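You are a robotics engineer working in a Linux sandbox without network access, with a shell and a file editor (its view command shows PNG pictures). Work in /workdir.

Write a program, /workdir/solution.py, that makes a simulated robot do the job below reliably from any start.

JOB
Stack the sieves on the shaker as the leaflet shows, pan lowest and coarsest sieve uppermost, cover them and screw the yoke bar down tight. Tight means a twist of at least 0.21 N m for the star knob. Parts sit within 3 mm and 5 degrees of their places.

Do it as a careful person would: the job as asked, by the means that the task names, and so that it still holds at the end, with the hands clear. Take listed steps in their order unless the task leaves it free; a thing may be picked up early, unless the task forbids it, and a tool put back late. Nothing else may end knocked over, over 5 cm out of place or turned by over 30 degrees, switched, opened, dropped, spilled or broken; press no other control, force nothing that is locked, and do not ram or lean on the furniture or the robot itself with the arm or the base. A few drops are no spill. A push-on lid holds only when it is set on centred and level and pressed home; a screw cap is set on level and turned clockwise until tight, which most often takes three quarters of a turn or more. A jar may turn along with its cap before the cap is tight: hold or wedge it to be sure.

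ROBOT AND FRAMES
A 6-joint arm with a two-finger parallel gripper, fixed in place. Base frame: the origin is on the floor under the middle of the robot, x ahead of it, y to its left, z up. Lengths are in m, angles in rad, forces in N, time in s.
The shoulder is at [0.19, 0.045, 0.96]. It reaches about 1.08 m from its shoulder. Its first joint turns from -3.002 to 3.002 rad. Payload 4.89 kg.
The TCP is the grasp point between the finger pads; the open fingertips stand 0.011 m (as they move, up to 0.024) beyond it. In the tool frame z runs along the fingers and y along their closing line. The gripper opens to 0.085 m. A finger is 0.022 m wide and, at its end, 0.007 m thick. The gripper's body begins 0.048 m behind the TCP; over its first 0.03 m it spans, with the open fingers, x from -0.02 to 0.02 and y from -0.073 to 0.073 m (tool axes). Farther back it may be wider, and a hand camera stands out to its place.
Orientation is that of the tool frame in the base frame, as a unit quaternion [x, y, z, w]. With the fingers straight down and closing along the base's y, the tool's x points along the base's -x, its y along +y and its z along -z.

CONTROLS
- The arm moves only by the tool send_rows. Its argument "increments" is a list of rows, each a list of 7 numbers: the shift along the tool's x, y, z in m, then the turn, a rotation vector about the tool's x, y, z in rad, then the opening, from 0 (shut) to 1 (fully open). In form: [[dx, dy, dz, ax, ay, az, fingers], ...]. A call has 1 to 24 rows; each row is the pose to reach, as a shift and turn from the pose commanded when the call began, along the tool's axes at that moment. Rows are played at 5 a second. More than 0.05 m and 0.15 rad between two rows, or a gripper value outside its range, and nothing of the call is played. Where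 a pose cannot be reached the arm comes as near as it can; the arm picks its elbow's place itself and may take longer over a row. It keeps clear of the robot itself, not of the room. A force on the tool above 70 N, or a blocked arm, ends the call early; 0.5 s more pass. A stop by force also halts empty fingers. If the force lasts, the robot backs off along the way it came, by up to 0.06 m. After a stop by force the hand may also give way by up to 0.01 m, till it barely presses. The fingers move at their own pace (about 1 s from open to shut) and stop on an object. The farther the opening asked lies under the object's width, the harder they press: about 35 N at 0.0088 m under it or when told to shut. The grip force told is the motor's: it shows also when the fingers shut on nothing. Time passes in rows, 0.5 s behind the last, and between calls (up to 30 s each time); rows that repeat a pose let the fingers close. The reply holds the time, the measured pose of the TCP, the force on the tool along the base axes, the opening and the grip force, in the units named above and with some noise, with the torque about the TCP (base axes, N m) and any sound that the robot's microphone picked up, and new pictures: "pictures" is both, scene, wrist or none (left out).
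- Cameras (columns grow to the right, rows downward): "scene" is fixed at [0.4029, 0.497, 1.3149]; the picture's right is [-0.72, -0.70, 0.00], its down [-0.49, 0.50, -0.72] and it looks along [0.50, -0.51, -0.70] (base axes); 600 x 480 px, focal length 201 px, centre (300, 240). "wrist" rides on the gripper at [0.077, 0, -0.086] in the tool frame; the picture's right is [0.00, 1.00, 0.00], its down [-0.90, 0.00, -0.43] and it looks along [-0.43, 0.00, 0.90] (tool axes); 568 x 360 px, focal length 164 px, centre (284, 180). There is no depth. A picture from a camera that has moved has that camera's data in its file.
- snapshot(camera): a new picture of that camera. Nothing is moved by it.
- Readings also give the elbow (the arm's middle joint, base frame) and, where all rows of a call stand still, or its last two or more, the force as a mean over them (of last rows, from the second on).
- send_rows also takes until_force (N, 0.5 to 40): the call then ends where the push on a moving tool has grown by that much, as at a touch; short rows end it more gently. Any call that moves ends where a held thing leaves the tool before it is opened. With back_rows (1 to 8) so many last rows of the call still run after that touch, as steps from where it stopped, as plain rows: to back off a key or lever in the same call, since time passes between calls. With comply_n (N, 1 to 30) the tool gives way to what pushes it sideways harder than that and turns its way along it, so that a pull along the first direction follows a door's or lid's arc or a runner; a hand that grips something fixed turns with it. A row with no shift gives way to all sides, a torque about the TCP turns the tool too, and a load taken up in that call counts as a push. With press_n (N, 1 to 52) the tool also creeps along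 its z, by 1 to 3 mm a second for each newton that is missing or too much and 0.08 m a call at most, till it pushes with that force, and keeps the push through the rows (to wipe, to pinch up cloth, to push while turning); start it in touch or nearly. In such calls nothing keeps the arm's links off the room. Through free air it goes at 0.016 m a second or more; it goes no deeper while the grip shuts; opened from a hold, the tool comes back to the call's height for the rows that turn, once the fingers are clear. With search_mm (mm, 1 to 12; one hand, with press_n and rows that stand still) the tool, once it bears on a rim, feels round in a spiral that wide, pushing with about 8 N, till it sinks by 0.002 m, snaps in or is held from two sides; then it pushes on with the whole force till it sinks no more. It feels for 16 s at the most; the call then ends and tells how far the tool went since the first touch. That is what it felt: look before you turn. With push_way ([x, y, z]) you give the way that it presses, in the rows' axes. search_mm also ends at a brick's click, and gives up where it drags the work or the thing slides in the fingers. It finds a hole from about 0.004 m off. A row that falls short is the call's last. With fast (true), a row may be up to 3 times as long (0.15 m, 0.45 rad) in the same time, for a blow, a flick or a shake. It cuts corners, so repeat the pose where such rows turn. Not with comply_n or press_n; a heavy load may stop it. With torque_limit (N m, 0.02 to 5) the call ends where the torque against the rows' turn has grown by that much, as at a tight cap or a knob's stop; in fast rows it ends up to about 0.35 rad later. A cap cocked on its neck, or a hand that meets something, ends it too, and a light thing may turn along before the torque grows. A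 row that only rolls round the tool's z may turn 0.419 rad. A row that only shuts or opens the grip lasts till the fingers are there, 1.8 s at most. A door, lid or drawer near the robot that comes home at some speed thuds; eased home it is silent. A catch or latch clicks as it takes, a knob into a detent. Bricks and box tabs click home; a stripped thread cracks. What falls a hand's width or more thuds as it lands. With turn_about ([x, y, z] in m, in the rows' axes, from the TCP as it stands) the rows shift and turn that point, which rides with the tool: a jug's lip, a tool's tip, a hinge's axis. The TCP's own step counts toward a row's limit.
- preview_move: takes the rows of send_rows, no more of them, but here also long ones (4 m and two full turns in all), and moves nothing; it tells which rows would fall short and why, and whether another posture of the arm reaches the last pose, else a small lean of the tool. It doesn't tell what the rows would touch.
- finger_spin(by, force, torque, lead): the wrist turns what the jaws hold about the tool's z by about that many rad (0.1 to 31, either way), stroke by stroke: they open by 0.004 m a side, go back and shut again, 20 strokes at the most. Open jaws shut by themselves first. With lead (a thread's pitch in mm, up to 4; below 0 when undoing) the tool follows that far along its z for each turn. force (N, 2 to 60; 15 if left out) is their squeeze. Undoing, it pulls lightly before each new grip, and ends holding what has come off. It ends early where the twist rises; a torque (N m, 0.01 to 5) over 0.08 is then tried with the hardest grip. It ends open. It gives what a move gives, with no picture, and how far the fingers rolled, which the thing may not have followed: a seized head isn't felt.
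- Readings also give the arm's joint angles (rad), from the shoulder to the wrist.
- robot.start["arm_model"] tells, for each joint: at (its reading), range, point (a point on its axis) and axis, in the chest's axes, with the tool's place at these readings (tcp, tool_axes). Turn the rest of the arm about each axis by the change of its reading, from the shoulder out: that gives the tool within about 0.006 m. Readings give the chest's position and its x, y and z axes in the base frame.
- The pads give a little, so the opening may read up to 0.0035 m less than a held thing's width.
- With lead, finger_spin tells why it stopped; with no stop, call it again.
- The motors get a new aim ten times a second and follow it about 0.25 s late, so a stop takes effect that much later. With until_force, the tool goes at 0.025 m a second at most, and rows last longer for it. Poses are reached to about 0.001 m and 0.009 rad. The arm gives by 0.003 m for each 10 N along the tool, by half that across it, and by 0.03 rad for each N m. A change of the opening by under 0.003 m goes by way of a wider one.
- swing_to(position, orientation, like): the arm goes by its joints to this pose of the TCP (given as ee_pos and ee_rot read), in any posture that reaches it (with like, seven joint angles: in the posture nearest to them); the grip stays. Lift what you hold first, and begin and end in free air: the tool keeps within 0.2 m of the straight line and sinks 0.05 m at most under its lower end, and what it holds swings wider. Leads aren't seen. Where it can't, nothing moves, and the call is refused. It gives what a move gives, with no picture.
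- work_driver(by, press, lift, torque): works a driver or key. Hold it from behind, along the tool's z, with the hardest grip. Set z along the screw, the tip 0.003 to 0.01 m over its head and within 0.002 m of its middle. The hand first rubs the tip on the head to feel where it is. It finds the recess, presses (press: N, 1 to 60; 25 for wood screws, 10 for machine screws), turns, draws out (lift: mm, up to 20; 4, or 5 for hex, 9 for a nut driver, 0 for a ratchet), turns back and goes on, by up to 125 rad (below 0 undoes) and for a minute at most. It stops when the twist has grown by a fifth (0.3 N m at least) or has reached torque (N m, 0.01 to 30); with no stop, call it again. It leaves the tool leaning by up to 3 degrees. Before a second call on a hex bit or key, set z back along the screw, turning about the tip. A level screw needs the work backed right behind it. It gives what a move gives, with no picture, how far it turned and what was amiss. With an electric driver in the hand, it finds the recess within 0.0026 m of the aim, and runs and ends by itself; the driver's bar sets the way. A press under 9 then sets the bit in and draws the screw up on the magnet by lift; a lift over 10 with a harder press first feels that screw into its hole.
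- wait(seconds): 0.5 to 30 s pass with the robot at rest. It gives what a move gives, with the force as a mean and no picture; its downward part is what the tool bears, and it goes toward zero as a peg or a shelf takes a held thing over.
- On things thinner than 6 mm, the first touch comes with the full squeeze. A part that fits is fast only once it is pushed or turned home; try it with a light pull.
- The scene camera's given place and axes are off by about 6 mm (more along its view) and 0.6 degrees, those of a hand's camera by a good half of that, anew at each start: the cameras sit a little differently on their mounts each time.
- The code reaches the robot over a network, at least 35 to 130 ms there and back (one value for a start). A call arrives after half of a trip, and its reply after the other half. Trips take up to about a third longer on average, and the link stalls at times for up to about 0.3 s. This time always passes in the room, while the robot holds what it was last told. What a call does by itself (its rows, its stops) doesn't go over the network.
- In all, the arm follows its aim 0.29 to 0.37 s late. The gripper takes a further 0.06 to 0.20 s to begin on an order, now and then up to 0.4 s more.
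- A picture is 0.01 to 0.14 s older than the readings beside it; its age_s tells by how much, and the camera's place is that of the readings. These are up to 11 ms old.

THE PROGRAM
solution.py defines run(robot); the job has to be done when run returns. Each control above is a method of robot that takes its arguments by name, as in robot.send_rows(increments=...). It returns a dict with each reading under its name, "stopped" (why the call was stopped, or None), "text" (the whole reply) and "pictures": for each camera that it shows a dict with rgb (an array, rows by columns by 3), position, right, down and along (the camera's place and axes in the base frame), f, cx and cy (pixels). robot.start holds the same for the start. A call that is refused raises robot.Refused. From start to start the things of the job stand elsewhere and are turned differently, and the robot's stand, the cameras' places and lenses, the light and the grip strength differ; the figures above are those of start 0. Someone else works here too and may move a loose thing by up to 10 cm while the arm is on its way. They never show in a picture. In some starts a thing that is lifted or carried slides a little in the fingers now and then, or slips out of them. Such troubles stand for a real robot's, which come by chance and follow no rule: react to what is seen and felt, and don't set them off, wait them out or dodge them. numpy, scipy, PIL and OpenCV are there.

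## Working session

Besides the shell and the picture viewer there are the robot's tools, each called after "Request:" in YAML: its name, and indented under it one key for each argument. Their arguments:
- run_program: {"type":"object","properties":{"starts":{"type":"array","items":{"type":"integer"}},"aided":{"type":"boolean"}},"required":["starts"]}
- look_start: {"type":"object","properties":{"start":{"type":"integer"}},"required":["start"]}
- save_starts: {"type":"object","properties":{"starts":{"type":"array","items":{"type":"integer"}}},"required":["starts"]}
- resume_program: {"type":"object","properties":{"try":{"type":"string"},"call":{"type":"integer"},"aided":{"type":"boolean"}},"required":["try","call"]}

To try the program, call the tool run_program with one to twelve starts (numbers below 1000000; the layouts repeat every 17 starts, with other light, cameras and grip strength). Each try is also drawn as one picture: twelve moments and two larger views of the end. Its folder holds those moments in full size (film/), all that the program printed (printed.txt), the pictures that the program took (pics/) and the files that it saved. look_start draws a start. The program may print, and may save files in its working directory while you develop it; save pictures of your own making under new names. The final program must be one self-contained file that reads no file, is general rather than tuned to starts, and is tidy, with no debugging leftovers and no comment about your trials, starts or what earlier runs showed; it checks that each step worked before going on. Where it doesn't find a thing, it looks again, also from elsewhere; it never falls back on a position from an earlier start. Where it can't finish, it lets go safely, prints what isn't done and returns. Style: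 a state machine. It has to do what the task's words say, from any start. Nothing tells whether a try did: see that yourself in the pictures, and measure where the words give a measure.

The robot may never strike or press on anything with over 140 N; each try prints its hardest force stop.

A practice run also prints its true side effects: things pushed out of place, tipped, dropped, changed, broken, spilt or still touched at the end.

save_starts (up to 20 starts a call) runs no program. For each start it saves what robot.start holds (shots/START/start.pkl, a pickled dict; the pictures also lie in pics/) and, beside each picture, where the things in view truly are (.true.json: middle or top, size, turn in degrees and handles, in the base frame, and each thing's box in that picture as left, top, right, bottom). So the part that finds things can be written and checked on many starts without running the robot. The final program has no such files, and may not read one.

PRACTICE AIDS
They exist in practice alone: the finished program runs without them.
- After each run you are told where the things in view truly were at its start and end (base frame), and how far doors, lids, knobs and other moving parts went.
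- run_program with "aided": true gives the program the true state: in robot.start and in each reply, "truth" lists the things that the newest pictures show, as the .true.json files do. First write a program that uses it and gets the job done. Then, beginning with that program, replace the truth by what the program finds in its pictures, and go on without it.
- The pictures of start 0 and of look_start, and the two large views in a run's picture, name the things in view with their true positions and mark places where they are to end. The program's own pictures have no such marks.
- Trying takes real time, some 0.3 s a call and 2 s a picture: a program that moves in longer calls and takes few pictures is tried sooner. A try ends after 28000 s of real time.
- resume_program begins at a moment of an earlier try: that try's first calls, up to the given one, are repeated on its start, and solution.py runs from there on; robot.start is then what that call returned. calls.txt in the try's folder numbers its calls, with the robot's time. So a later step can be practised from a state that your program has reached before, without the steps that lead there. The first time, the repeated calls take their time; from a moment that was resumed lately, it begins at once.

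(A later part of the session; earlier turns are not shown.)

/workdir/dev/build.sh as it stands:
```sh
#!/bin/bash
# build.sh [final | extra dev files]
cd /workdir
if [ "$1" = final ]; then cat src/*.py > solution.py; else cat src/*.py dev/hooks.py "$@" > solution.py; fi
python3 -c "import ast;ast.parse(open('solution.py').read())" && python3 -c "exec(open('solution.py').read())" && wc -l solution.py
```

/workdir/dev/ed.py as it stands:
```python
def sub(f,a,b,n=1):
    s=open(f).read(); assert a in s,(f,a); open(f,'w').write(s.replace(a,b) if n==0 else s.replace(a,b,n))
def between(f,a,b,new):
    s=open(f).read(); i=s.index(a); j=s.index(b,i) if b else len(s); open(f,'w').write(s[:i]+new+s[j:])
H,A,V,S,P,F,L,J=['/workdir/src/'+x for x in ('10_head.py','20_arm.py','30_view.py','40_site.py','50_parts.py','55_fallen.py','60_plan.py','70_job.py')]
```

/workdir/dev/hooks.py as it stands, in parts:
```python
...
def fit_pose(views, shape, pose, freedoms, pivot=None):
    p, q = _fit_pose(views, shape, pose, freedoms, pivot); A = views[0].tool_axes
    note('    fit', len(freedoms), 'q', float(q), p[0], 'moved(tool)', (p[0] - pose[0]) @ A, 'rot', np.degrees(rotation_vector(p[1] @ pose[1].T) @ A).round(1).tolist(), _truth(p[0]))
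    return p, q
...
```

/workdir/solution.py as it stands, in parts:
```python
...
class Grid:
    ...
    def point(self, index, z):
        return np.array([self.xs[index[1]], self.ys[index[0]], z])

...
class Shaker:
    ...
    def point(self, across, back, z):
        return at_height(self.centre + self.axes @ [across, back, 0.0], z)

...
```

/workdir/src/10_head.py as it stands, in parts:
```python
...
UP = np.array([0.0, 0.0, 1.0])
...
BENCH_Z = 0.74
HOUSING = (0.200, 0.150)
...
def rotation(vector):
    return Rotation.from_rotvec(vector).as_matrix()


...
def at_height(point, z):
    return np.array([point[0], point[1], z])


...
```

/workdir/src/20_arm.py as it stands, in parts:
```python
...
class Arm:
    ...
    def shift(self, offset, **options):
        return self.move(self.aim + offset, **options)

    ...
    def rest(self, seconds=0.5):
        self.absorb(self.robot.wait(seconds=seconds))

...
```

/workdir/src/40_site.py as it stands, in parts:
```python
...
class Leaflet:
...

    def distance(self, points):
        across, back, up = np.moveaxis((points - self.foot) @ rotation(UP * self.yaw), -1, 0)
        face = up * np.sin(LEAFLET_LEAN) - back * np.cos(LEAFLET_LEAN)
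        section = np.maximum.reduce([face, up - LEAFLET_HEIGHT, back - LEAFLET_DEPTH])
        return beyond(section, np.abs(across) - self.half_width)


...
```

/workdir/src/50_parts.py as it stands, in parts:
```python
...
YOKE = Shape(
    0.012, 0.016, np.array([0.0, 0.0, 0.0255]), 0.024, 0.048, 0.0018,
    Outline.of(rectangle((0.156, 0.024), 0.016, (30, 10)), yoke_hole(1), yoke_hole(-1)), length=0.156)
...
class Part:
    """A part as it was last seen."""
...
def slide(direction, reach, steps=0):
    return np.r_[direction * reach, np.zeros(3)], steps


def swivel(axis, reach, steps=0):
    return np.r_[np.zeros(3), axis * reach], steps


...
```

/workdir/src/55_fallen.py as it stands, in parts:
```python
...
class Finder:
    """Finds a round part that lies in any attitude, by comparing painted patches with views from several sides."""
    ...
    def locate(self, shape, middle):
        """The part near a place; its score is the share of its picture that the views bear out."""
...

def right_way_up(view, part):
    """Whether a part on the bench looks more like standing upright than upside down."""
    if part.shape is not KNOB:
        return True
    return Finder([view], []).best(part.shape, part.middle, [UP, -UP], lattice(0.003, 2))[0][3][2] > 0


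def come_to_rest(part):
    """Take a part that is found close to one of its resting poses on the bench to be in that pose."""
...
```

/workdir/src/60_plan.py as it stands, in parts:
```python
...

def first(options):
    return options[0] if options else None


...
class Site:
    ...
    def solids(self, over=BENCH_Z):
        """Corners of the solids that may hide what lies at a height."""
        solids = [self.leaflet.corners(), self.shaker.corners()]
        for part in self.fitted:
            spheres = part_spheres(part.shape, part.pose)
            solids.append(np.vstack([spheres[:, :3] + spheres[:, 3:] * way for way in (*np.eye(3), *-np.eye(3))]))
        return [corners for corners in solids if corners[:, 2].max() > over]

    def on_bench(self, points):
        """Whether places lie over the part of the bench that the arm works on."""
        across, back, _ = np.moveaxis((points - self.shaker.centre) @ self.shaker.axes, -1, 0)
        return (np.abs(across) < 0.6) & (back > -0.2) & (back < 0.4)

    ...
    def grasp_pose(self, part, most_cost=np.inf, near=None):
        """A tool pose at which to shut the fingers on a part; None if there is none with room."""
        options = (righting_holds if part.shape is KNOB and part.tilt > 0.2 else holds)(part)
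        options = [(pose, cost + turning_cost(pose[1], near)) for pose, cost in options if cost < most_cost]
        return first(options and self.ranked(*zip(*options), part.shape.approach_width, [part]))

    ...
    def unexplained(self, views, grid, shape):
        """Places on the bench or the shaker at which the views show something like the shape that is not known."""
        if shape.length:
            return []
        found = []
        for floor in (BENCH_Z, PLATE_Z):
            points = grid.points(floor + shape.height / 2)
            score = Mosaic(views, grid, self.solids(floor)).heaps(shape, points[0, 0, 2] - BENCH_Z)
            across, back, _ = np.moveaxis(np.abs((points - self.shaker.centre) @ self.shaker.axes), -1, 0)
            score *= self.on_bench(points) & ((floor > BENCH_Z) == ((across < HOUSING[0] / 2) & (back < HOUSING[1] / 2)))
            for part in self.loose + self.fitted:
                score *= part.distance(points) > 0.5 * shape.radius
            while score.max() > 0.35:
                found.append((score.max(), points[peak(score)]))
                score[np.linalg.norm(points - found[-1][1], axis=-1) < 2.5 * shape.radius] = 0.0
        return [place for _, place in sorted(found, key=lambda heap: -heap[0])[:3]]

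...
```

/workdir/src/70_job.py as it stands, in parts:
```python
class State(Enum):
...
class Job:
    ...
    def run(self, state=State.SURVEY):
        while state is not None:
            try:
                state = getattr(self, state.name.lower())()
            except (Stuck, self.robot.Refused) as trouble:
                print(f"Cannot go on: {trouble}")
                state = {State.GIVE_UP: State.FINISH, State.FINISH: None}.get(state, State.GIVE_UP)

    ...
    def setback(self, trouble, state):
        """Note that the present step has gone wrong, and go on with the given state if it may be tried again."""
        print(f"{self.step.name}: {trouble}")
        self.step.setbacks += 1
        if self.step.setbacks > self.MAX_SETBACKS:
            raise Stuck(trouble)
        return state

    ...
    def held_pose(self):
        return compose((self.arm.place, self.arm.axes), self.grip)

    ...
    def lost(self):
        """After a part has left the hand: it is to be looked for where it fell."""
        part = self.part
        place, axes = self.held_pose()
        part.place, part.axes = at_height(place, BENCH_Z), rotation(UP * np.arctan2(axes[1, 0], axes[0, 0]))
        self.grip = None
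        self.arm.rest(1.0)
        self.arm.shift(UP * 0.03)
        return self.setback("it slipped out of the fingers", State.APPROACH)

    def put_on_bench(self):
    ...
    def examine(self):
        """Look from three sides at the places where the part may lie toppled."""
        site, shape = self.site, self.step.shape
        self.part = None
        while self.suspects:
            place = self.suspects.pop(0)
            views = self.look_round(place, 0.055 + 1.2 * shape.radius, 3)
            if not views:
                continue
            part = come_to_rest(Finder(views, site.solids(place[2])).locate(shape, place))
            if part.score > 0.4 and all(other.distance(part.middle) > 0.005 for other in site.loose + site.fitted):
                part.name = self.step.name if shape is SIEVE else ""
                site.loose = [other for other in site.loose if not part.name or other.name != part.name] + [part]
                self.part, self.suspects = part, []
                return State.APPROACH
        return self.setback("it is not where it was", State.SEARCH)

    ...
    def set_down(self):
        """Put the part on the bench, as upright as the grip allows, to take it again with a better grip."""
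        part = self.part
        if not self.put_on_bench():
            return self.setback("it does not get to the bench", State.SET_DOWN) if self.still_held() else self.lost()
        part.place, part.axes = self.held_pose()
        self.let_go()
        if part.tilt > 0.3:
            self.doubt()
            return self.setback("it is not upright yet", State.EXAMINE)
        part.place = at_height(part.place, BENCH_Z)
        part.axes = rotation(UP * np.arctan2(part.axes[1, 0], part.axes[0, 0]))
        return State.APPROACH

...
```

```bash
cd /workdir && cat > /tmp/e.py <<'E'
exec(open('/workdir/dev/ed.py').read())
sub(L,'def first(options)','def best_of(options)'); sub(L,'return first(','return best_of('); sub(J,'return first(','return best_of(')
sub(J,'''        """After a part has left the hand: it is to be looked for where it fell."""
        part = self.part
        place, axes = self.held_pose()
        part.place, part.axes = at_height(place, BENCH_Z), rotation(UP * np.arctan2(axes[1, 0], axes[0, 0]))
        self.grip = None
        self.arm.rest(1.0)
        self.arm.shift(UP * 0.03)
        return self.setback("it slipped out of the fingers", State.APPROACH)
''','''        """After a part has left the hand: it is to be looked for where it fell, which may be its own place."""
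        place, axes = self.held_pose()
        self.part.stand_under(place, axes)
        self.grip = None
        self.arm.rest(1.0)
        self.arm.shift(UP * 0.03)
        over_shaker = self.site.shaker.covers(place)
        return self.setback("it slipped out of the fingers", State.INSPECT if over_shaker else State.APPROACH)
''')
sub(J,'''        part.place = at_height(part.place, BENCH_Z)
        part.axes = rotation(UP * np.arctan2(part.axes[1, 0], part.axes[0, 0]))
''','''        part.stand_under(*part.pose)
''')
sub(P,'''    def distance(self, points):
        along, across, up''','''    def stand_under(self, place, axes):
        """Take it to stand on the bench, straight under a pose."""
        self.place, self.axes = at_height(place, BENCH_Z), rotation(UP * np.arctan2(axes[1, 0], axes[0, 0]))

    def distance(self, points):
        along, across, up''')
sub(L,'''            across, back, _ = np.moveaxis(np.abs((points - self.shaker.centre) @ self.shaker.axes), -1, 0)
            score *= self.on_bench(points) & ((floor > BENCH_Z) == ((across < HOUSING[0] / 2) & (back < HOUSING[1] / 2)))
''','''            score *= self.on_bench(points) & (self.shaker.covers(points) == (floor > BENCH_Z))
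''')
sub(J,'''            part = come_to_rest(Finder(views, site.solids(place[2])).locate(shape, place))
''','''            part = (locate_bar(views, place, site.shaker.axes) if shape is YOKE
                    else come_to_rest(Finder(views, site.solids(place[2])).locate(shape, place)))
''')
sub(J,'except (Stuck, self.robot.Refused) as trouble:','except Exception as trouble:')
sub(F,'def right_way_up(','''def locate_bar(views, middle, axes):
    """The yoke bar, where it hangs on the rods or lies on the cover somewhat off its place."""
    along, across, up = axes.T
    freedoms = [slide(up, 0.016, 8), swivel(across, 0.12, 4), slide(across, 0.008, 4), swivel(up, 0.12, 4),
                slide(along, 0.004, 1)]
    pose, score = fit_pose(views, YOKE, (middle + up * (0.012 - YOKE.height / 2), axes), freedoms)
    return Part(YOKE, *pose, score)


def right_way_up(''')
E
python3 /tmp/e.py; sed -n 1,58p src/40_site.py; cat dev/x_base.py
```

```text
@dataclass
class Shaker:
    centre: np.ndarray
    yaw: float

    @property
    def axes(self):
        """Columns: along the rods, towards the back, up."""
        return rotation(UP * self.yaw)

    @property
    def front(self):
        return self.yaw - np.pi / 2

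    def point(self, across, back, z):
        return at_height(self.centre + self.axes @ [across, back, 0.0], z)

    def rod(self, side, z=ROD_TOP):
        return self.point(side * ROD_OFFSET, 0.0, z)

    def corners(self):
        return np.array([self.point(a * HOUSING[0] / 2, b * HOUSING[1] / 2, z)
                         for a in (1, -1) for b in (1, -1) for z in (BENCH_Z, HOUSING_Z)])


def spot_shaker(view, base):
    """Match the teal frame that shows round the shaker's plate; None if it is not in view."""
    grid = Grid(base + [0.55, 0.0, 0.0], 0.8, 0.004)
    pixels = view.project(grid.points(HOUSING_Z))
    teal = np.clip(view.sample(tealness(view.rgb), pixels), 0.0, 0.1) * view.sees(pixels)
    best_score, best = 0.04, None
    for yaw in np.radians(np.arange(0, 180, 3)):
        along, across = map(np.abs, grid.kernel_axes(0.15, yaw))

        def inside(size, margin=0.0):
            return (along < size[0] / 2 + margin) & (across < size[1] / 2 + margin)

        frame = inside(HOUSING) & ~inside(PLATE)
        score = mean_under(teal, frame) - mean_under(teal, inside(HOUSING, 0.02) & ~frame)
        index = peak(score)
        if score[index] > best_score:
            centre = grid.point(index, 0.0)
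            facing = unit(yaw + np.pi / 2) @ (centre - base) > 0
            best_score, best = score[index], Shaker(centre, yaw if facing else yaw + np.pi)
    return best


def bench_grey(views, shaker):
    """The colour that the bench has in the pictures."""
    points = np.array([[shaker.point(side * across, back, BENCH_Z) for across in np.linspace(0.14, 0.4, 20)
                        for side in (1, -1)] for back in np.linspace(-0.12, 0.08, 12)])
    return np.median(np.vstack([view.sample(view.raw, view.project(points))[view.sees(view.project(points))]
                                for view in views]), axis=0)


@dataclass
class Matches:
    """Picture features that two views have in common."""
def run(robot):
    rec = Recorder(robot)
    try:
        if 'arm_model' not in rec.start:
            rec.start = dict(_pickle.load(open('/workdir/shots/1/start.pkl', 'rb')), **rec.start)
        _x(rec)
    except Exception: note(_tb.format_exc()); _b.print(_tb.format_exc()[-600:])
    finally: rec.save()
def _tr(name):
    return [(t['centre'], t['tilt']) for t in REC[0].now if t['name'] == name]
def still(arm, n, **o):
    return arm.follow(np.tile(arm.aim, (n, 1)), np.tile(arm.aim_axes, (n, 1, 1)), **o)
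```

```bash
cd /workdir && cat > /tmp/e.py <<'E'
exec(open('/workdir/dev/ed.py').read())
sub(S,'''    def corners(self):
        return np.array([self.point(a * HOUSING''','''    def covers(self, points):
        """Whether places lie over the housing."""
        return np.all(np.abs((points - self.centre) @ self.axes)[..., :2] < np.divide(HOUSING, 2), axis=-1)

    def corners(self):
        return np.array([self.point(a * HOUSING''')
E
python3 /tmp/e.py; dev/build.sh final; awk 'length>120{print FILENAME": "FNR}' src/*.py; python3 -m pyflakes solution.py 2>&1 | head
```

```text
1880 solution.py
python3.13: No module named pyflakes
```

Request:
run_program:
  starts: [24,25,26,27,28,29,30,31,32,33,34,35]

```text
start 24: the program ran to its end; ended at 907 s after 253 calls; force stops 0; side effects: none; picture: runs/023_start24/film.png
truly, at the start (base frame, m): catch pan middle [0.848, -0.201, 0.757], turned 41.0 degrees; dust sieve middle [0.507, 0.343, 0.757], turned -42.0 degrees; sand sieve middle [0.863, -0.018, 0.757], turned 47.0 degrees; grit sieve middle [0.33, 0.271, 0.757], turned -53.0 degrees; gravel sieve middle [0.744, -0.095, 0.757], turned 100.0 degrees; sieve cover middle [0.469, 0.212, 0.755], turned -54.0 degrees; yoke bar middle [1.0, -0.093, 0.748], turned -142.0 degrees; star knob middle [0.562, 0.148, 0.749], turned 29.0 degrees; star knob middle [0.411, 0.424, 0.749], turned -90.0 degrees
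truly, at the end (base frame, m): catch pan middle [0.705, 0.14, 0.81], turned 11.0 degrees; dust sieve middle [0.705, 0.139, 0.835], turned -131.0 degrees; sand sieve middle [0.706, 0.139, 0.86], turned 41.0 degrees; grit sieve middle [0.705, 0.139, 0.885], turned -140.0 degrees; gravel sieve middle [0.705, 0.14, 0.91], turned 83.0 degrees; sieve cover middle [0.705, 0.141, 0.934], turned -84.0 degrees; yoke bar middle [0.706, 0.14, 0.958], turned 135.0 degrees; star knob middle [0.75, 0.096, 0.975], turned -29.0 degrees; star knob middle [0.662, 0.184, 0.975], turned -147.0 degrees; leaflet middle [0.834, 0.445, 0.873], turned -45.0 degrees
yoke bar: the hand leans too much to fit it
yoke bar: it slipped out of the fingers

start 25: the program ran to its end; ended at 844 s after 227 calls; force stops 0; side effects: none; picture: runs/023_start25/film.png
truly, at the start (base frame, m): catch pan middle [0.601, -0.056, 0.757], turned 32.0 degrees; dust sieve middle [0.509, 0.36, 0.757], turned 8.0 degrees; sand sieve middle [0.802, 0.047, 0.757], turned 95.0 degrees; grit sieve middle [0.209, 0.335, 0.757], turned -42.0 degrees; gravel sieve middle [0.951, -0.027, 0.757], turned 22.0 degrees; sieve cover middle [0.334, 0.269, 0.755], turned 116.0 degrees; yoke bar middle [0.805, -0.17, 0.748], turned -61.0 degrees; star knob middle [0.518, 0.026, 0.749], turned -57.0 degrees; star knob middle [0.396, 0.453, 0.749], turned -5.0 degrees
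truly, at the end (base frame, m): catch pan middle [0.564, 0.14, 0.81], turned 20.0 degrees; dust sieve middle [0.564, 0.139, 0.835], turned -68.0 degrees; sand sieve middle [0.564, 0.14, 0.86], turned 36.0 degrees; grit sieve middle [0.564, 0.14, 0.885], turned -152.0 degrees; gravel sieve middle [0.564, 0.14, 0.91], turned -35.0 degrees; sieve cover middle [0.564, 0.139, 0.934], turned 77.0 degrees; yoke bar middle [0.563, 0.14, 0.958], turned -45.0 degrees; star knob middle [0.608, 0.096, 0.975], turned -126.0 degrees; star knob middle [0.52, 0.184, 0.975], turned -62.0 degrees; leaflet middle [0.83, 0.355, 0.873], turned -39.0 degrees

start 26: the program ran to its end; ended at 925 s after 254 calls; force stops 0; side effects: none; picture: runs/023_start26/film.png
truly, at the start (base frame, m): catch pan middle [0.574, 0.06, 0.757], turned 34.0 degrees; dust sieve middle [0.481, 0.43, 0.757], turned 60.0 degrees; sand sieve middle [0.764, 0.009, 0.757], turned 96.0 degrees; grit sieve middle [0.369, 0.558, 0.757], turned -111.0 degrees; gravel sieve middle [0.858, -0.117, 0.757], turned -68.0 degrees; sieve cover middle [0.387, 0.284, 0.755], turned -162.0 degrees; yoke bar middle [1.001, 0.045, 0.748], turned -93.0 degrees; star knob middle [0.589, 0.406, 0.749], turned 42.0 degrees; star knob middle [0.281, 0.326, 0.749], turned -152.0 degrees
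truly, at the end (base frame, m): catch pan middle [0.599, 0.246, 0.81], turned -46.0 degrees; dust sieve middle [0.599, 0.245, 0.835], turned -55.0 degrees; sand sieve middle [0.599, 0.246, 0.86], turned 46.0 degrees; grit sieve middle [0.599, 0.245, 0.885], turned 139.0 degrees; gravel sieve middle [0.599, 0.245, 0.91], turned -82.0 degrees; sieve cover middle [0.599, 0.246, 0.934], turned 158.0 degrees; yoke bar middle [0.599, 0.246, 0.958], turned -45.0 degrees; star knob middle [0.643, 0.202, 0.975], turned -3.0 degrees; star knob middle [0.556, 0.29, 0.975], turned 163.0 degrees; leaflet middle [0.844, 0.356, 0.873], turned -49.0 degrees
yoke bar: the hand leans too much to fit it
star knob: the hand leans too much to fit it

start 27: the program ran to its end; ended at 1251 s after 399 calls; force stops 0; side effects: none; picture: runs/023_start27/film.png
truly, at the start (base frame, m): catch pan middle [1.045, -0.116, 0.757], turned -109.0 degrees; dust sieve middle [0.675, 0.534, 0.757], turned -56.0 degrees; sand sieve middle [0.585, 0.064, 0.757], turned 9.0 degrees; grit sieve middle [0.457, 0.409, 0.757], turned -139.0 degrees; gravel sieve middle [0.768, -0.031, 0.757], turned 70.0 degrees; sieve cover middle [0.503, 0.259, 0.755], turned 91.0 degrees; yoke bar middle [0.943, 0.061, 0.748], turned 147.0 degrees; star knob middle [0.712, 0.368, 0.749], turned -21.0 degrees; star knob middle [0.537, 0.492, 0.749], turned 18.0 degrees
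truly, at the end (base frame, m): catch pan middle [0.741, 0.176, 0.81], turned 160.0 degrees; dust sieve middle [0.741, 0.176, 0.835], turned 162.0 degrees; sand sieve middle [0.742, 0.176, 0.86], turned -50.0 degrees; grit sieve middle [0.741, 0.176, 0.885], turned 122.0 degrees; gravel sieve middle [0.741, 0.175, 0.91], turned 72.0 degrees; sieve cover middle [0.741, 0.175, 0.934], turned 51.0 degrees; yoke bar middle [0.74, 0.175, 0.958], turned 135.0 degrees; star knob middle [0.785, 0.132, 0.975], turned -43.0 degrees; star knob middle [0.697, 0.219, 0.975], turned -43.0 degrees; leaflet middle [0.939, 0.371, 0.873], turned -53.0 degrees
dust sieve: it slipped out of the fingers
grit sieve: it slipped out of the fingers
cover: not seen
star knob: the hand leans too much to fit it
star knob: it slipped out of the fingers
star knob: it is not upright yet

start 28: the program ran to its end; ended at 909 s after 275 calls; force stops 0; side effects: none; picture: runs/023_start28/film.png
truly, at the start (base frame, m): catch pan middle [0.896, -0.214, 0.757], turned 89.0 degrees; dust sieve middle [0.585, 0.404, 0.757], turned 17.0 degrees; sand sieve middle [0.891, 0.147, 0.757], turned 24.0 degrees; grit sieve middle [0.371, 0.403, 0.757], turned -130.0 degrees; gravel sieve middle [0.59, 0.015, 0.757], turned -147.0 degrees; sieve cover middle [0.478, 0.297, 0.755], turned -120.0 degrees; yoke bar middle [0.866, -0.071, 0.748], turned -155.0 degrees; star knob middle [0.79, 0.291, 0.749], turned -160.0 degrees; star knob middle [0.487, 0.533, 0.749], turned -166.0 degrees
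truly, at the end (base frame, m): catch pan middle [0.67, 0.175, 0.81], turned 59.0 degrees; dust sieve middle [0.67, 0.175, 0.835], turned -68.0 degrees; sand sieve middle [0.67, 0.175, 0.86], turned -32.0 degrees; grit sieve middle [0.67, 0.175, 0.885], turned 51.0 degrees; gravel sieve middle [0.67, 0.175, 0.91], turned 162.0 degrees; sieve cover middle [0.67, 0.175, 0.934], turned 175.0 degrees; yoke bar middle [0.67, 0.176, 0.958], turned 135.0 degrees; star knob middle [0.714, 0.132, 0.975], turned 177.0 degrees; star knob middle [0.626, 0.219, 0.975], turned 145.0 degrees; leaflet middle [0.963, 0.341, 0.873], turned -43.0 degrees
grit sieve: it slipped out of the fingers
cover: it slipped out of the fingers
star knob: the hand leans too much to fit it

start 29: the program ran to its end; ended at 998 s after 306 calls; force stops 0; side effects: none; picture: runs/023_start29/film.png
truly, at the start (base frame, m): catch pan middle [0.849, -0.281, 0.757], turned -156.0 degrees; dust sieve middle [0.572, -0.018, 0.757], turned -74.0 degrees; sand sieve middle [0.872, -0.046, 0.757], turned -75.0 degrees; grit sieve middle [0.434, 0.403, 0.757], turned -30.0 degrees; gravel sieve middle [0.741, -0.154, 0.757], turned 133.0 degrees; sieve cover middle [0.413, 0.2, 0.755], turned 145.0 degrees; yoke bar middle [0.944, -0.176, 0.748], turned 174.0 degrees; star knob middle [0.499, 0.325, 0.749], turned 10.0 degrees; star knob middle [0.642, 0.303, 0.749], turned -175.0 degrees
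truly, at the end (base frame, m): catch pan middle [0.671, 0.105, 0.81], turned -173.0 degrees; dust sieve middle [0.671, 0.105, 0.835], turned -148.0 degrees; sand sieve middle [0.671, 0.105, 0.86], turned -118.0 degrees; grit sieve middle [0.671, 0.105, 0.885], turned -130.0 degrees; gravel sieve middle [0.67, 0.105, 0.91], turned 110.0 degrees; sieve cover middle [0.67, 0.106, 0.934], turned 116.0 degrees; yoke bar middle [0.67, 0.105, 0.958], turned 135.0 degrees; star knob middle [0.626, 0.149, 0.975], turned -158.0 degrees; star knob middle [0.714, 0.061, 0.975], turned 120.0 degrees; leaflet middle [0.965, 0.264, 0.873], turned -40.0 degrees
pan: it slipped out of the fingers
star knob: the hand leans too much to fit it
star knob: it slipped out of the fingers
star knob: it is not upright yet

start 30: the program ran to its end; ended at 990 s after 241 calls; force stops 0; side effects: none; picture: runs/023_start30/film.png
truly, at the start (base frame, m): catch pan middle [0.76, -0.105, 0.757], turned 115.0 degrees; dust sieve middle [0.399, 0.374, 0.757], turned -161.0 degrees; sand sieve middle [0.624, -0.038, 0.757], turned 98.0 degrees; grit sieve middle [0.472, 0.535, 0.757], turned -35.0 degrees; gravel sieve middle [0.484, 0.007, 0.757], turned 165.0 degrees; sieve cover middle [0.266, 0.315, 0.755], turned 112.0 degrees; yoke bar middle [0.824, 0.043, 0.748], turned -32.0 degrees; star knob middle [0.27, 0.519, 0.749], turned 141.0 degrees; star knob middle [0.311, 0.468, 0.749], turned 125.0 degrees; leaflet middle [0.779, 0.408, 0.873], turned -54.0 degrees
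truly, at the end (base frame, m): catch pan middle [0.529, 0.176, 0.81], turned 86.0 degrees; dust sieve middle [0.528, 0.177, 0.835], turned 104.0 degrees; sand sieve middle [0.529, 0.177, 0.86], turned 49.0 degrees; grit sieve middle [0.529, 0.177, 0.885], turned -134.0 degrees; gravel sieve middle [0.53, 0.177, 0.91], turned 96.0 degrees; sieve cover middle [0.53, 0.177, 0.934], turned 53.0 degrees; yoke bar middle [0.528, 0.177, 0.958], turned -45.0 degrees; star knob middle [0.485, 0.219, 0.975], turned 75.0 degrees; star knob middle [0.573, 0.132, 0.975], turned 3.0 degrees; leaflet middle [0.779, 0.408, 0.873], turned -54.0 degrees

start 31: the program ran to its end; ended at 1008 s after 281 calls; force stops 0; side effects: none; picture: runs/023_start31/film.png
truly, at the start (base frame, m): catch pan middle [0.773, -0.239, 0.757], turned -147.0 degrees; dust sieve middle [0.29, 0.252, 0.757], turned 3.0 degrees; sand sieve middle [0.821, 0.024, 0.757], turned 140.0 degrees; grit sieve middle [0.492, -0.005, 0.757], turned -149.0 degrees; gravel sieve middle [0.976, -0.24, 0.757], turned -99.0 degrees; sieve cover middle [0.618, -0.128, 0.755], turned 17.0 degrees; yoke bar middle [0.893, -0.112, 0.748], turned -144.0 degrees; star knob middle [0.534, 0.213, 0.749], turned 96.0 degrees; star knob middle [0.401, 0.297, 0.749], turned 123.0 degrees
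truly, at the end (base frame, m): catch pan middle [0.635, 0.069, 0.81], turned -167.0 degrees; dust sieve middle [0.635, 0.07, 0.835], turned -87.0 degrees; sand sieve middle [0.635, 0.07, 0.86], turned 161.0 degrees; grit sieve middle [0.635, 0.069, 0.885], turned 130.0 degrees; gravel sieve middle [0.635, 0.069, 0.91], turned 148.0 degrees; sieve cover middle [0.634, 0.069, 0.934], turned 57.0 degrees; yoke bar middle [0.634, 0.069, 0.958], turned 135.0 degrees; star knob middle [0.679, 0.026, 0.975], turned 79.0 degrees; star knob middle [0.591, 0.113, 0.975], turned -69.0 degrees; leaflet middle [0.824, 0.33, 0.873], turned -50.0 degrees
yoke bar: it slipped out of the fingers
yoke bar: it does not sit in its place
yoke bar: it is not where it was

start 32: the program ran to its end; ended at 957 s after 281 calls; force stops 0; side effects: none; picture: runs/023_start32/film.png
truly, at the start (base frame, m): catch pan middle [0.808, 0.075, 0.757], turned 65.0 degrees; dust sieve middle [0.412, 0.308, 0.757], turned -147.0 degrees; sand sieve middle [0.493, 0.042, 0.757], turned 82.0 degrees; grit sieve middle [0.486, 0.544, 0.757], turned -173.0 degrees; gravel sieve middle [0.665, -0.078, 0.757], turned -138.0 degrees; sieve cover middle [0.346, 0.143, 0.755], turned -12.0 degrees; yoke bar middle [0.864, -0.032, 0.748], turned -117.0 degrees; star knob middle [0.4, 0.425, 0.749], turned 174.0 degrees; star knob middle [0.652, 0.333, 0.749], turned -77.0 degrees
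truly, at the end (base frame, m): catch pan middle [0.6, 0.175, 0.81], turned 45.0 degrees; dust sieve middle [0.6, 0.175, 0.835], turned 129.0 degrees; sand sieve middle [0.6, 0.176, 0.86], turned 23.0 degrees; grit sieve middle [0.6, 0.176, 0.885], turned 81.0 degrees; gravel sieve middle [0.6, 0.175, 0.91], turned -152.0 degrees; sieve cover middle [0.6, 0.175, 0.934], turned -31.0 degrees; yoke bar middle [0.6, 0.174, 0.958], turned 135.0 degrees; star knob middle [0.556, 0.219, 0.975], turned 125.0 degrees; star knob middle [0.643, 0.132, 0.975], turned -10.0 degrees; leaflet middle [0.863, 0.368, 0.873], turned -36.0 degrees
dust sieve: it slipped out of the fingers
grit sieve: it slipped out of the fingers
yoke bar: it slipped out of the fingers
star knob: the hand leans too much to fit it

start 33: the program ran to its end; ended at 853 s after 238 calls; force stops 0; side effects: none; picture: runs/023_start33/film.png
truly, at the start (base frame, m): catch pan middle [0.393, -0.583, 0.757], turned 178.0 degrees; dust sieve middle [0.535, -0.072, 0.757], turned -90.0 degrees; sand sieve middle [0.661, -0.492, 0.757], turned 29.0 degrees; grit sieve middle [0.425, 0.121, 0.757], turned -114.0 degrees; gravel sieve middle [0.368, -0.417, 0.757], turned -21.0 degrees; sieve cover middle [0.389, -0.234, 0.755], turned 131.0 degrees; yoke bar middle [0.506, -0.595, 0.748], turned -70.0 degrees; star knob middle [0.686, 0.014, 0.749], turned -122.0 degrees; star knob middle [0.692, -0.274, 0.749], turned 81.0 degrees
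truly, at the end (base frame, m): catch pan middle [0.548, -0.3, 0.81], turned 125.0 degrees; dust sieve middle [0.549, -0.301, 0.835], turned -177.0 degrees; sand sieve middle [0.548, -0.3, 0.86], turned -15.0 degrees; grit sieve middle [0.548, -0.299, 0.885], turned 139.0 degrees; gravel sieve middle [0.547, -0.299, 0.91], turned -56.0 degrees; sieve cover middle [0.548, -0.299, 0.934], turned 115.0 degrees; yoke bar middle [0.548, -0.3, 0.958], turned -90.0 degrees; star knob middle [0.548, -0.238, 0.975], turned 165.0 degrees; star knob middle [0.548, -0.362, 0.975], turned 121.0 degrees; leaflet middle [0.867, -0.399, 0.873], turned -89.0 degrees
star knob: the hand leans too much to fit it

start 34: the program ran to its end; ended at 1082 s after 342 calls; force stops 0; side effects: none; picture: runs/023_start34/film.png
truly, at the start (base frame, m): catch pan middle [1.007, -0.261, 0.757], turned -133.0 degrees; dust sieve middle [0.507, 0.257, 0.757], turned -138.0 degrees; sand sieve middle [0.621, -0.176, 0.757], turned -120.0 degrees; grit sieve middle [0.572, 0.362, 0.757], turned -165.0 degrees; gravel sieve middle [0.869, -0.379, 0.757], turned -61.0 degrees; sieve cover middle [0.539, -0.06, 0.755], turned -42.0 degrees; yoke bar middle [0.796, -0.15, 0.748], turned 73.0 degrees; star knob middle [0.471, 0.165, 0.749], turned -11.0 degrees; star knob middle [0.357, 0.161, 0.749], turned 127.0 degrees
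truly, at the end (base frame, m): catch pan middle [0.67, 0.033, 0.81], turned 6.0 degrees; dust sieve middle [0.671, 0.033, 0.835], turned 147.0 degrees; sand sieve middle [0.671, 0.034, 0.86], turned -165.0 degrees; grit sieve middle [0.67, 0.033, 0.885], turned 113.0 degrees; gravel sieve middle [0.67, 0.033, 0.91], turned -101.0 degrees; sieve cover middle [0.67, 0.033, 0.934], turned -52.0 degrees; yoke bar middle [0.67, 0.034, 0.958], turned 135.0 degrees; star knob middle [0.714, -0.01, 0.975], turned -48.0 degrees; star knob middle [0.626, 0.078, 0.975], turned 103.0 degrees; leaflet middle [0.887, 0.129, 0.873], turned -45.0 degrees
pan: the fingers did not get hold of it
pan: the fingers did not get hold of it
pan: the hand leans too much to fit it
pan: it slipped out of the fingers
pan: it does not sit in its place
yoke bar: it slipped out of the fingers
star knob: it slipped out of the fingers

start 35: the program ran to its end; ended at 883 s after 265 calls; force stops 0; side effects: none; picture: runs/023_start35/film.png
truly, at the start (base frame, m): catch pan middle [0.85, -0.13, 0.757], turned -96.0 degrees; dust sieve middle [0.473, 0.332, 0.757], turned -41.0 degrees; sand sieve middle [0.945, 0.035, 0.757], turned 54.0 degrees; grit sieve middle [0.304, 0.262, 0.757], turned -104.0 degrees; gravel sieve middle [0.581, 0.02, 0.757], turned -52.0 degrees; sieve cover middle [0.426, 0.204, 0.755], turned -121.0 degrees; yoke bar middle [0.744, 0.044, 0.748], turned 40.0 degrees; star knob middle [0.345, 0.357, 0.749], turned 25.0 degrees; star knob middle [0.38, 0.525, 0.749], turned -45.0 degrees
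truly, at the end (base frame, m): catch pan middle [0.635, 0.211, 0.81], turned -129.0 degrees; dust sieve middle [0.636, 0.211, 0.835], turned -132.0 degrees; sand sieve middle [0.636, 0.21, 0.86], turned -11.0 degrees; grit sieve middle [0.635, 0.21, 0.885], turned 170.0 degrees; gravel sieve middle [0.635, 0.211, 0.91], turned -101.0 degrees; sieve cover middle [0.636, 0.211, 0.934], turned -170.0 degrees; yoke bar middle [0.635, 0.21, 0.958], turned -45.0 degrees; star knob middle [0.679, 0.167, 0.975], turned -24.0 degrees; star knob middle [0.591, 0.255, 0.975], turned -108.0 degrees; leaflet middle [0.736, 0.39, 0.873], turned -32.0 degrees
sand sieve: it slipped out of the fingers
cover: it slipped out of the fingers
```

```bash
cd /workdir && mkdir -p keep && cp solution.py keep/solution_023.py && cp -r src keep/src_023 && ls runs/023_start34 && head -c 1500 runs/023_start34/calls.txt
```

```text
calls.txt
film
film.png
pics
printed.txt
solution.py
1 2.8 s send_rows
2 2.8 s snapshot
3 9.2 s send_rows
4 9.3 s snapshot
5 11.9 s send_rows
6 12.0 s snapshot
7 15.8 s send_rows
8 15.8 s snapshot
9 18.8 s send_rows
10 18.9 s snapshot
11 23.3 s send_rows
12 23.4 s snapshot
13 26.9 s send_rows
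14 27.0 s snapshot
15 30.6 s send_rows
16 30.7 s snapshot
17 34.5 s send_rows
18 34.5 s snapshot
19 38.3 s send_rows
20 38.4 s snapshot
21 42.0 s send_rows
22 42.0 s snapshot
23 69.6 s send_rows
24 71.2 s send_rows
25 72.2 s wait
26 72.3 s snapshot
27 77.5 s send_rows
28 81.0 s send_rows
29 82.1 s wait
30 82.2 s snapshot
31 87.5 s send_rows
32 89.9 s send_rows
33 91.0 s wait
34 91.0 s snapshot
35 92.5 s send_rows
36 95.3 s send_rows
37 97.3 s send_rows
38 97.3 s snapshot
39 99.2 s send_rows
40 100.7 s send_rows
41 103.3 s send_rows
42 104.4 s wait
43 104.5 s snapshot
44 106.0 s send_rows
45 108.7 s send_rows
46 110.7 s send_rows
47 110.8 s snapshot
48 112.6 s send_rows
49 114.1 s send_rows
50 116.2 s send_rows
51 117.2 s wait
52 117.3 s snapshot
53 118.8 s send_rows
54 121.6 s send_rows
55 123.5 s send_rows
56 123.6 s snapshot
57 126.0 s send_rows
58 129.0 s send_rows
59 134.2 s send_rows
60 135.7 s send_rows
61 137.5 s send_rows
62 139.1 s send_rows
63 141.7 s send_rows
64 142.8 s wait
65 142.8 s snapshot
66 144.3 s send_rows
67 147.1 s send_rows
68 149.1 s send_rows
69 149.1 s snapshot
70 151.6 s send_rows
71 157.2 s send_rows
72 160.1 s send_rows
73 161.7 s wait
74 162.8 s send_rows
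75 162.9 s snapshot
76 168.1 s send_rows
77 170.5 s se
```

View /workdir/runs/023_start34/film.png

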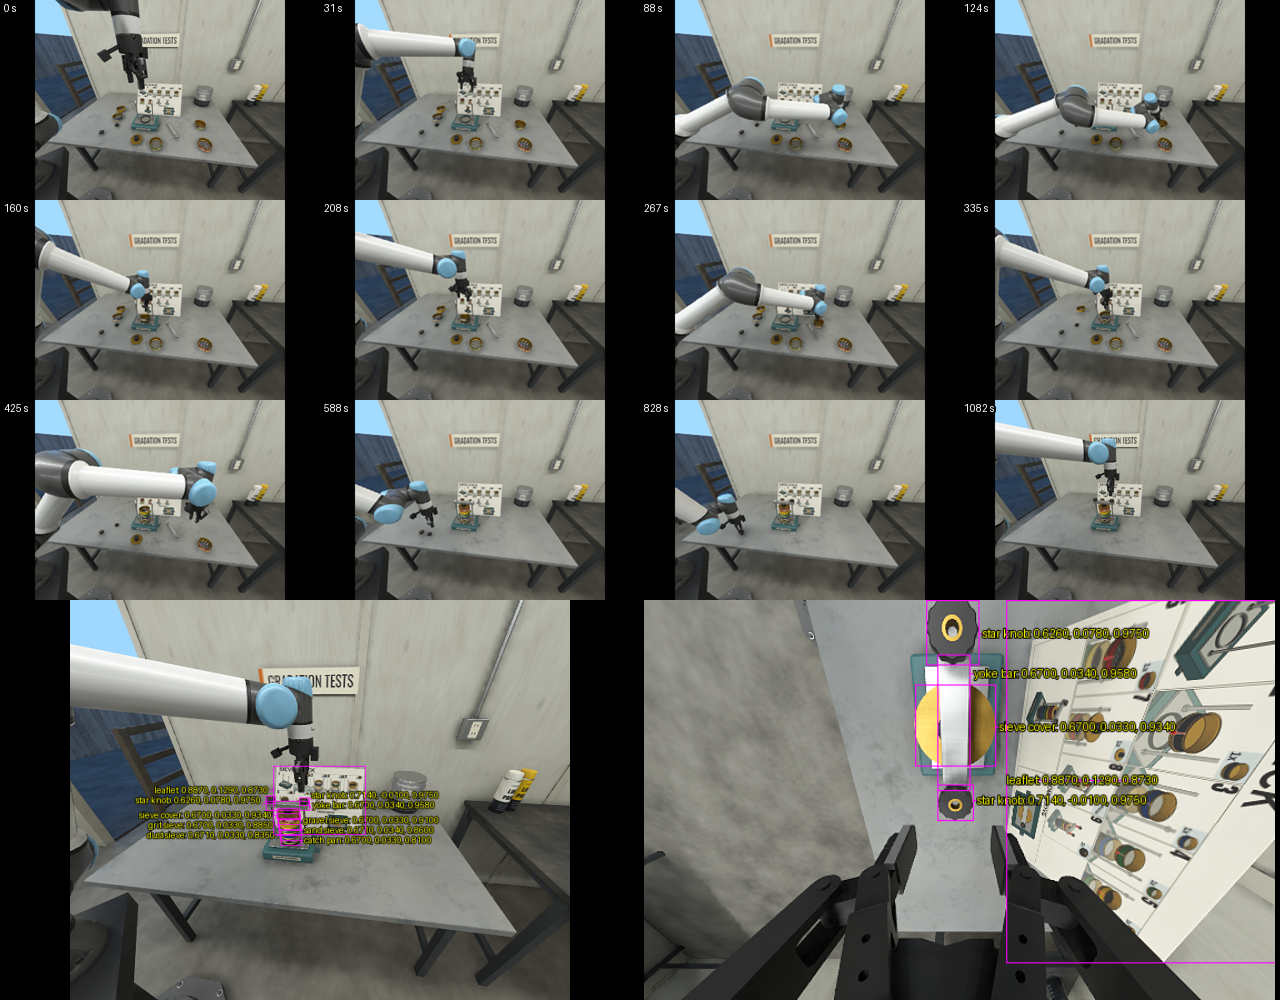

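```bash
cd /workdir && dev/build.sh && grep -h "finger_spin" runs/022_start2/dev_log.txt | cut -c1-420 | tail -4; cat dev/t6.py
```

```text
1968 solution.py
 230 t= 735.2     finger_spin {'by': 20.0, 'force': 15.0, 'torque': 0.32, 'lead': 1.25} stopped:  sound: None [0.5918 0.1137 1.0007] 0.048 [0.6, -0.5, -0.3] [0.04, -0.01, -0.01] fingers rolled: 16.581 | strokes: 6
 231 t= 801.3     finger_spin {'by': 20.0, 'force': 15.0, 'torque': 0.32, 'lead': 1.25} stopped:  sound: None [0.5912 0.1134 0.9996] 0.048 [0.8, -0.2, 0.5] [0.0, -0.01, -0.03] fingers rolled: 15.708 | strokes: 6
 232 t= 825.1     finger_spin {'by': 20.0, 'force': 15.0, 'torque': 0.32, 'lead': 1.25} stopped: the twist at the wrist rose to the torque asked for sound: None [0.5911 0.1133 0.9997] 0.047 [-0.4, 0.2, 0.3] [0.03, -0.03, -0.02] fingers rolled: 0.681 | strokes: 2 | stopped: the twist at the wrist rose to the torque asked for
 238 t= 848.4     finger_spin {'by': 20.0, 'force': 15.0, 'torque': 0.32, 'lead': 1.25} stopped: the twist at the wrist rose to the torque asked for sound: None [0.6798 0.0242 0.9947] 0.048 [1.0, -0.1, -0.4] [0.02, -0.04, 0.02] fingers rolled: 0.105 | strokes: 2 | stopped: the twist at the wrist rose to the torque asked for
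import sys,glob,pickle,numpy as np
for run in sorted(sum([glob.glob('/workdir/runs/'+p) for p in sys.argv[1:]],[])):
    L=pickle.load(open(run+'/dev_log.pkl','rb')); g=None
    for i,e in enumerate(L[1:],1):
        r=e['reply']
        if e['tag']=='grasp' and e['call']=='snapshot': g=e['last']; nm=e['state']['step']
        if 'left the tool' in (r.get('stopped') or ''):
            p=np.array(r['ee_pos']); q=np.array(g['ee_pos']); T=None
            for f in L[i:]:
                for t in f['reply'].get('truth') or []:
                    if T is None and nm.split()[-1][-3:] in t['name'] and (nm.split()[0] in t['name']) and np.linalg.norm(np.array(t['centre'][:2])-p[:2])<.25: T=t
            print(run[14:],e['n'],nm,e['tag'],'dt %.1f'%(r['clock']-g['clock']),'xy %.2f'%np.linalg.norm((p-q)[:2]),'dz %.2f'%(p-q)[2],T and ('fell at %.2f'%np.linalg.norm(np.array(T['centre'][:2])-q[:2]),T['centre'][2],T['tilt']))
```

Request:
run_program:
  starts: [34,31,27]
  aided: true

```text
start 34: the program ran to its end; ended at 937 s after 283 calls; force stops 0; side effects: none; picture: runs/024_start34/film.png
truly, at the start (base frame, m): catch pan middle [1.007, -0.261, 0.757], turned -133.0 degrees; dust sieve middle [0.507, 0.257, 0.757], turned -138.0 degrees; sand sieve middle [0.621, -0.176, 0.757], turned -120.0 degrees; grit sieve middle [0.572, 0.362, 0.757], turned -165.0 degrees; gravel sieve middle [0.869, -0.379, 0.757], turned -61.0 degrees; sieve cover middle [0.539, -0.06, 0.755], turned -42.0 degrees; yoke bar middle [0.796, -0.15, 0.748], turned 73.0 degrees; star knob middle [0.471, 0.165, 0.749], turned -11.0 degrees; star knob middle [0.357, 0.161, 0.749], turned 127.0 degrees
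truly, at the end (base frame, m): catch pan middle [0.671, 0.033, 0.81], turned -120.0 degrees; dust sieve middle [0.67, 0.033, 0.835], turned 144.0 degrees; sand sieve middle [0.67, 0.033, 0.86], turned -166.0 degrees; grit sieve middle [0.67, 0.033, 0.885], turned 104.0 degrees; gravel sieve middle [0.67, 0.033, 0.91], turned -62.0 degrees; sieve cover middle [0.67, 0.033, 0.934], turned -54.0 degrees; yoke bar middle [0.671, 0.034, 0.958], turned 135.0 degrees; star knob middle [0.714, -0.01, 0.975], turned -43.0 degrees; star knob middle [0.626, 0.078, 0.975], turned 104.0 degrees; leaflet middle [0.887, 0.129, 0.873], turned -45.0 degrees
pan: the fingers did not get hold of it
pan: the fingers did not get hold of it
pan: the fingers did not get hold of it
pan: the hand leans too much to fit it
gravel sieve: the hand met something
cover: it slipped out of the fingers

start 31: the program ran to its end; ended at 933 s after 266 calls; force stops 0; side effects: none; picture: runs/024_start31/film.png
truly, at the start (base frame, m): catch pan middle [0.773, -0.239, 0.757], turned -147.0 degrees; dust sieve middle [0.29, 0.252, 0.757], turned 3.0 degrees; sand sieve middle [0.821, 0.024, 0.757], turned 140.0 degrees; grit sieve middle [0.492, -0.005, 0.757], turned -149.0 degrees; gravel sieve middle [0.976, -0.24, 0.757], turned -99.0 degrees; sieve cover middle [0.618, -0.128, 0.755], turned 17.0 degrees; yoke bar middle [0.893, -0.112, 0.748], turned -144.0 degrees; star knob middle [0.534, 0.213, 0.749], turned 96.0 degrees; star knob middle [0.401, 0.297, 0.749], turned 123.0 degrees
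truly, at the end (base frame, m): catch pan middle [0.635, 0.069, 0.81], turned 167.0 degrees; dust sieve middle [0.635, 0.069, 0.835], turned -159.0 degrees; sand sieve middle [0.635, 0.069, 0.86], turned 162.0 degrees; grit sieve middle [0.636, 0.068, 0.885], turned 131.0 degrees; gravel sieve middle [0.635, 0.069, 0.91], turned 151.0 degrees; sieve cover middle [0.635, 0.069, 0.934], turned 57.0 degrees; yoke bar middle [0.635, 0.068, 0.958], turned 135.0 degrees; star knob middle [0.679, 0.026, 0.975], turned 76.0 degrees; star knob middle [0.591, 0.113, 0.975], turned 85.0 degrees; leaflet middle [0.824, 0.33, 0.873], turned -50.0 degrees
pan: it slipped out of the fingers
dust sieve: it slipped out of the fingers

start 27: the program ran to its end; ended at 371 s after 197 calls; force stops 0; side effects: none; picture: runs/024_start27/film.png
truly, at the start (base frame, m): catch pan middle [1.045, -0.116, 0.757], turned -109.0 degrees; dust sieve middle [0.675, 0.534, 0.757], turned -56.0 degrees; sand sieve middle [0.585, 0.064, 0.757], turned 9.0 degrees; grit sieve middle [0.457, 0.409, 0.757], turned -139.0 degrees; gravel sieve middle [0.768, -0.031, 0.757], turned 70.0 degrees; sieve cover middle [0.503, 0.259, 0.755], turned 91.0 degrees; yoke bar middle [0.943, 0.061, 0.748], turned 147.0 degrees; star knob middle [0.712, 0.368, 0.749], turned -21.0 degrees; star knob middle [0.537, 0.492, 0.749], turned 18.0 degrees
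truly, at the end (base frame, m): catch pan middle [1.093, -0.1, 0.757], turned -6.0 degrees; dust sieve middle [0.675, 0.534, 0.757], turned -56.0 degrees; sand sieve middle [0.585, 0.064, 0.757], turned 9.0 degrees; grit sieve middle [0.457, 0.409, 0.757], turned -139.0 degrees; gravel sieve middle [0.768, -0.031, 0.757], turned 70.0 degrees; sieve cover middle [0.503, 0.259, 0.755], turned 91.0 degrees; yoke bar middle [0.943, 0.061, 0.748], turned 147.0 degrees; star knob middle [0.712, 0.368, 0.749], turned -21.0 degrees; star knob middle [0.537, 0.492, 0.749], turned 18.0 degrees; leaflet middle [0.939, 0.371, 0.873], turned -53.0 degrees
pan: the fingers did not get hold of it
pan: the fingers did not get hold of it
pan: the fingers did not get hold of it
pan: the fingers did not get hold of it
pan: the fingers did not get hold of it
pan: the fingers did not get hold of it
pan: the fingers did not get hold of it
pan: it slipped out of the fingers
pan: the fingers did not get hold of it
pan: the fingers did not get hold of it
pan: the fingers did not get hold of it
pan: there is no room to take hold of it
pan: there is no room to take hold of it
pan: there is no room to take hold of it
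pan: there is no room to take hold of it
Cannot go on: there is no room to take hold of it
Not done: fit the pan, fit the dust sieve, fit the sand sieve, fit the grit sieve, fit the gravel sieve, fit the cover, fit the yoke bar, fit the star knob, fit the star knob
```

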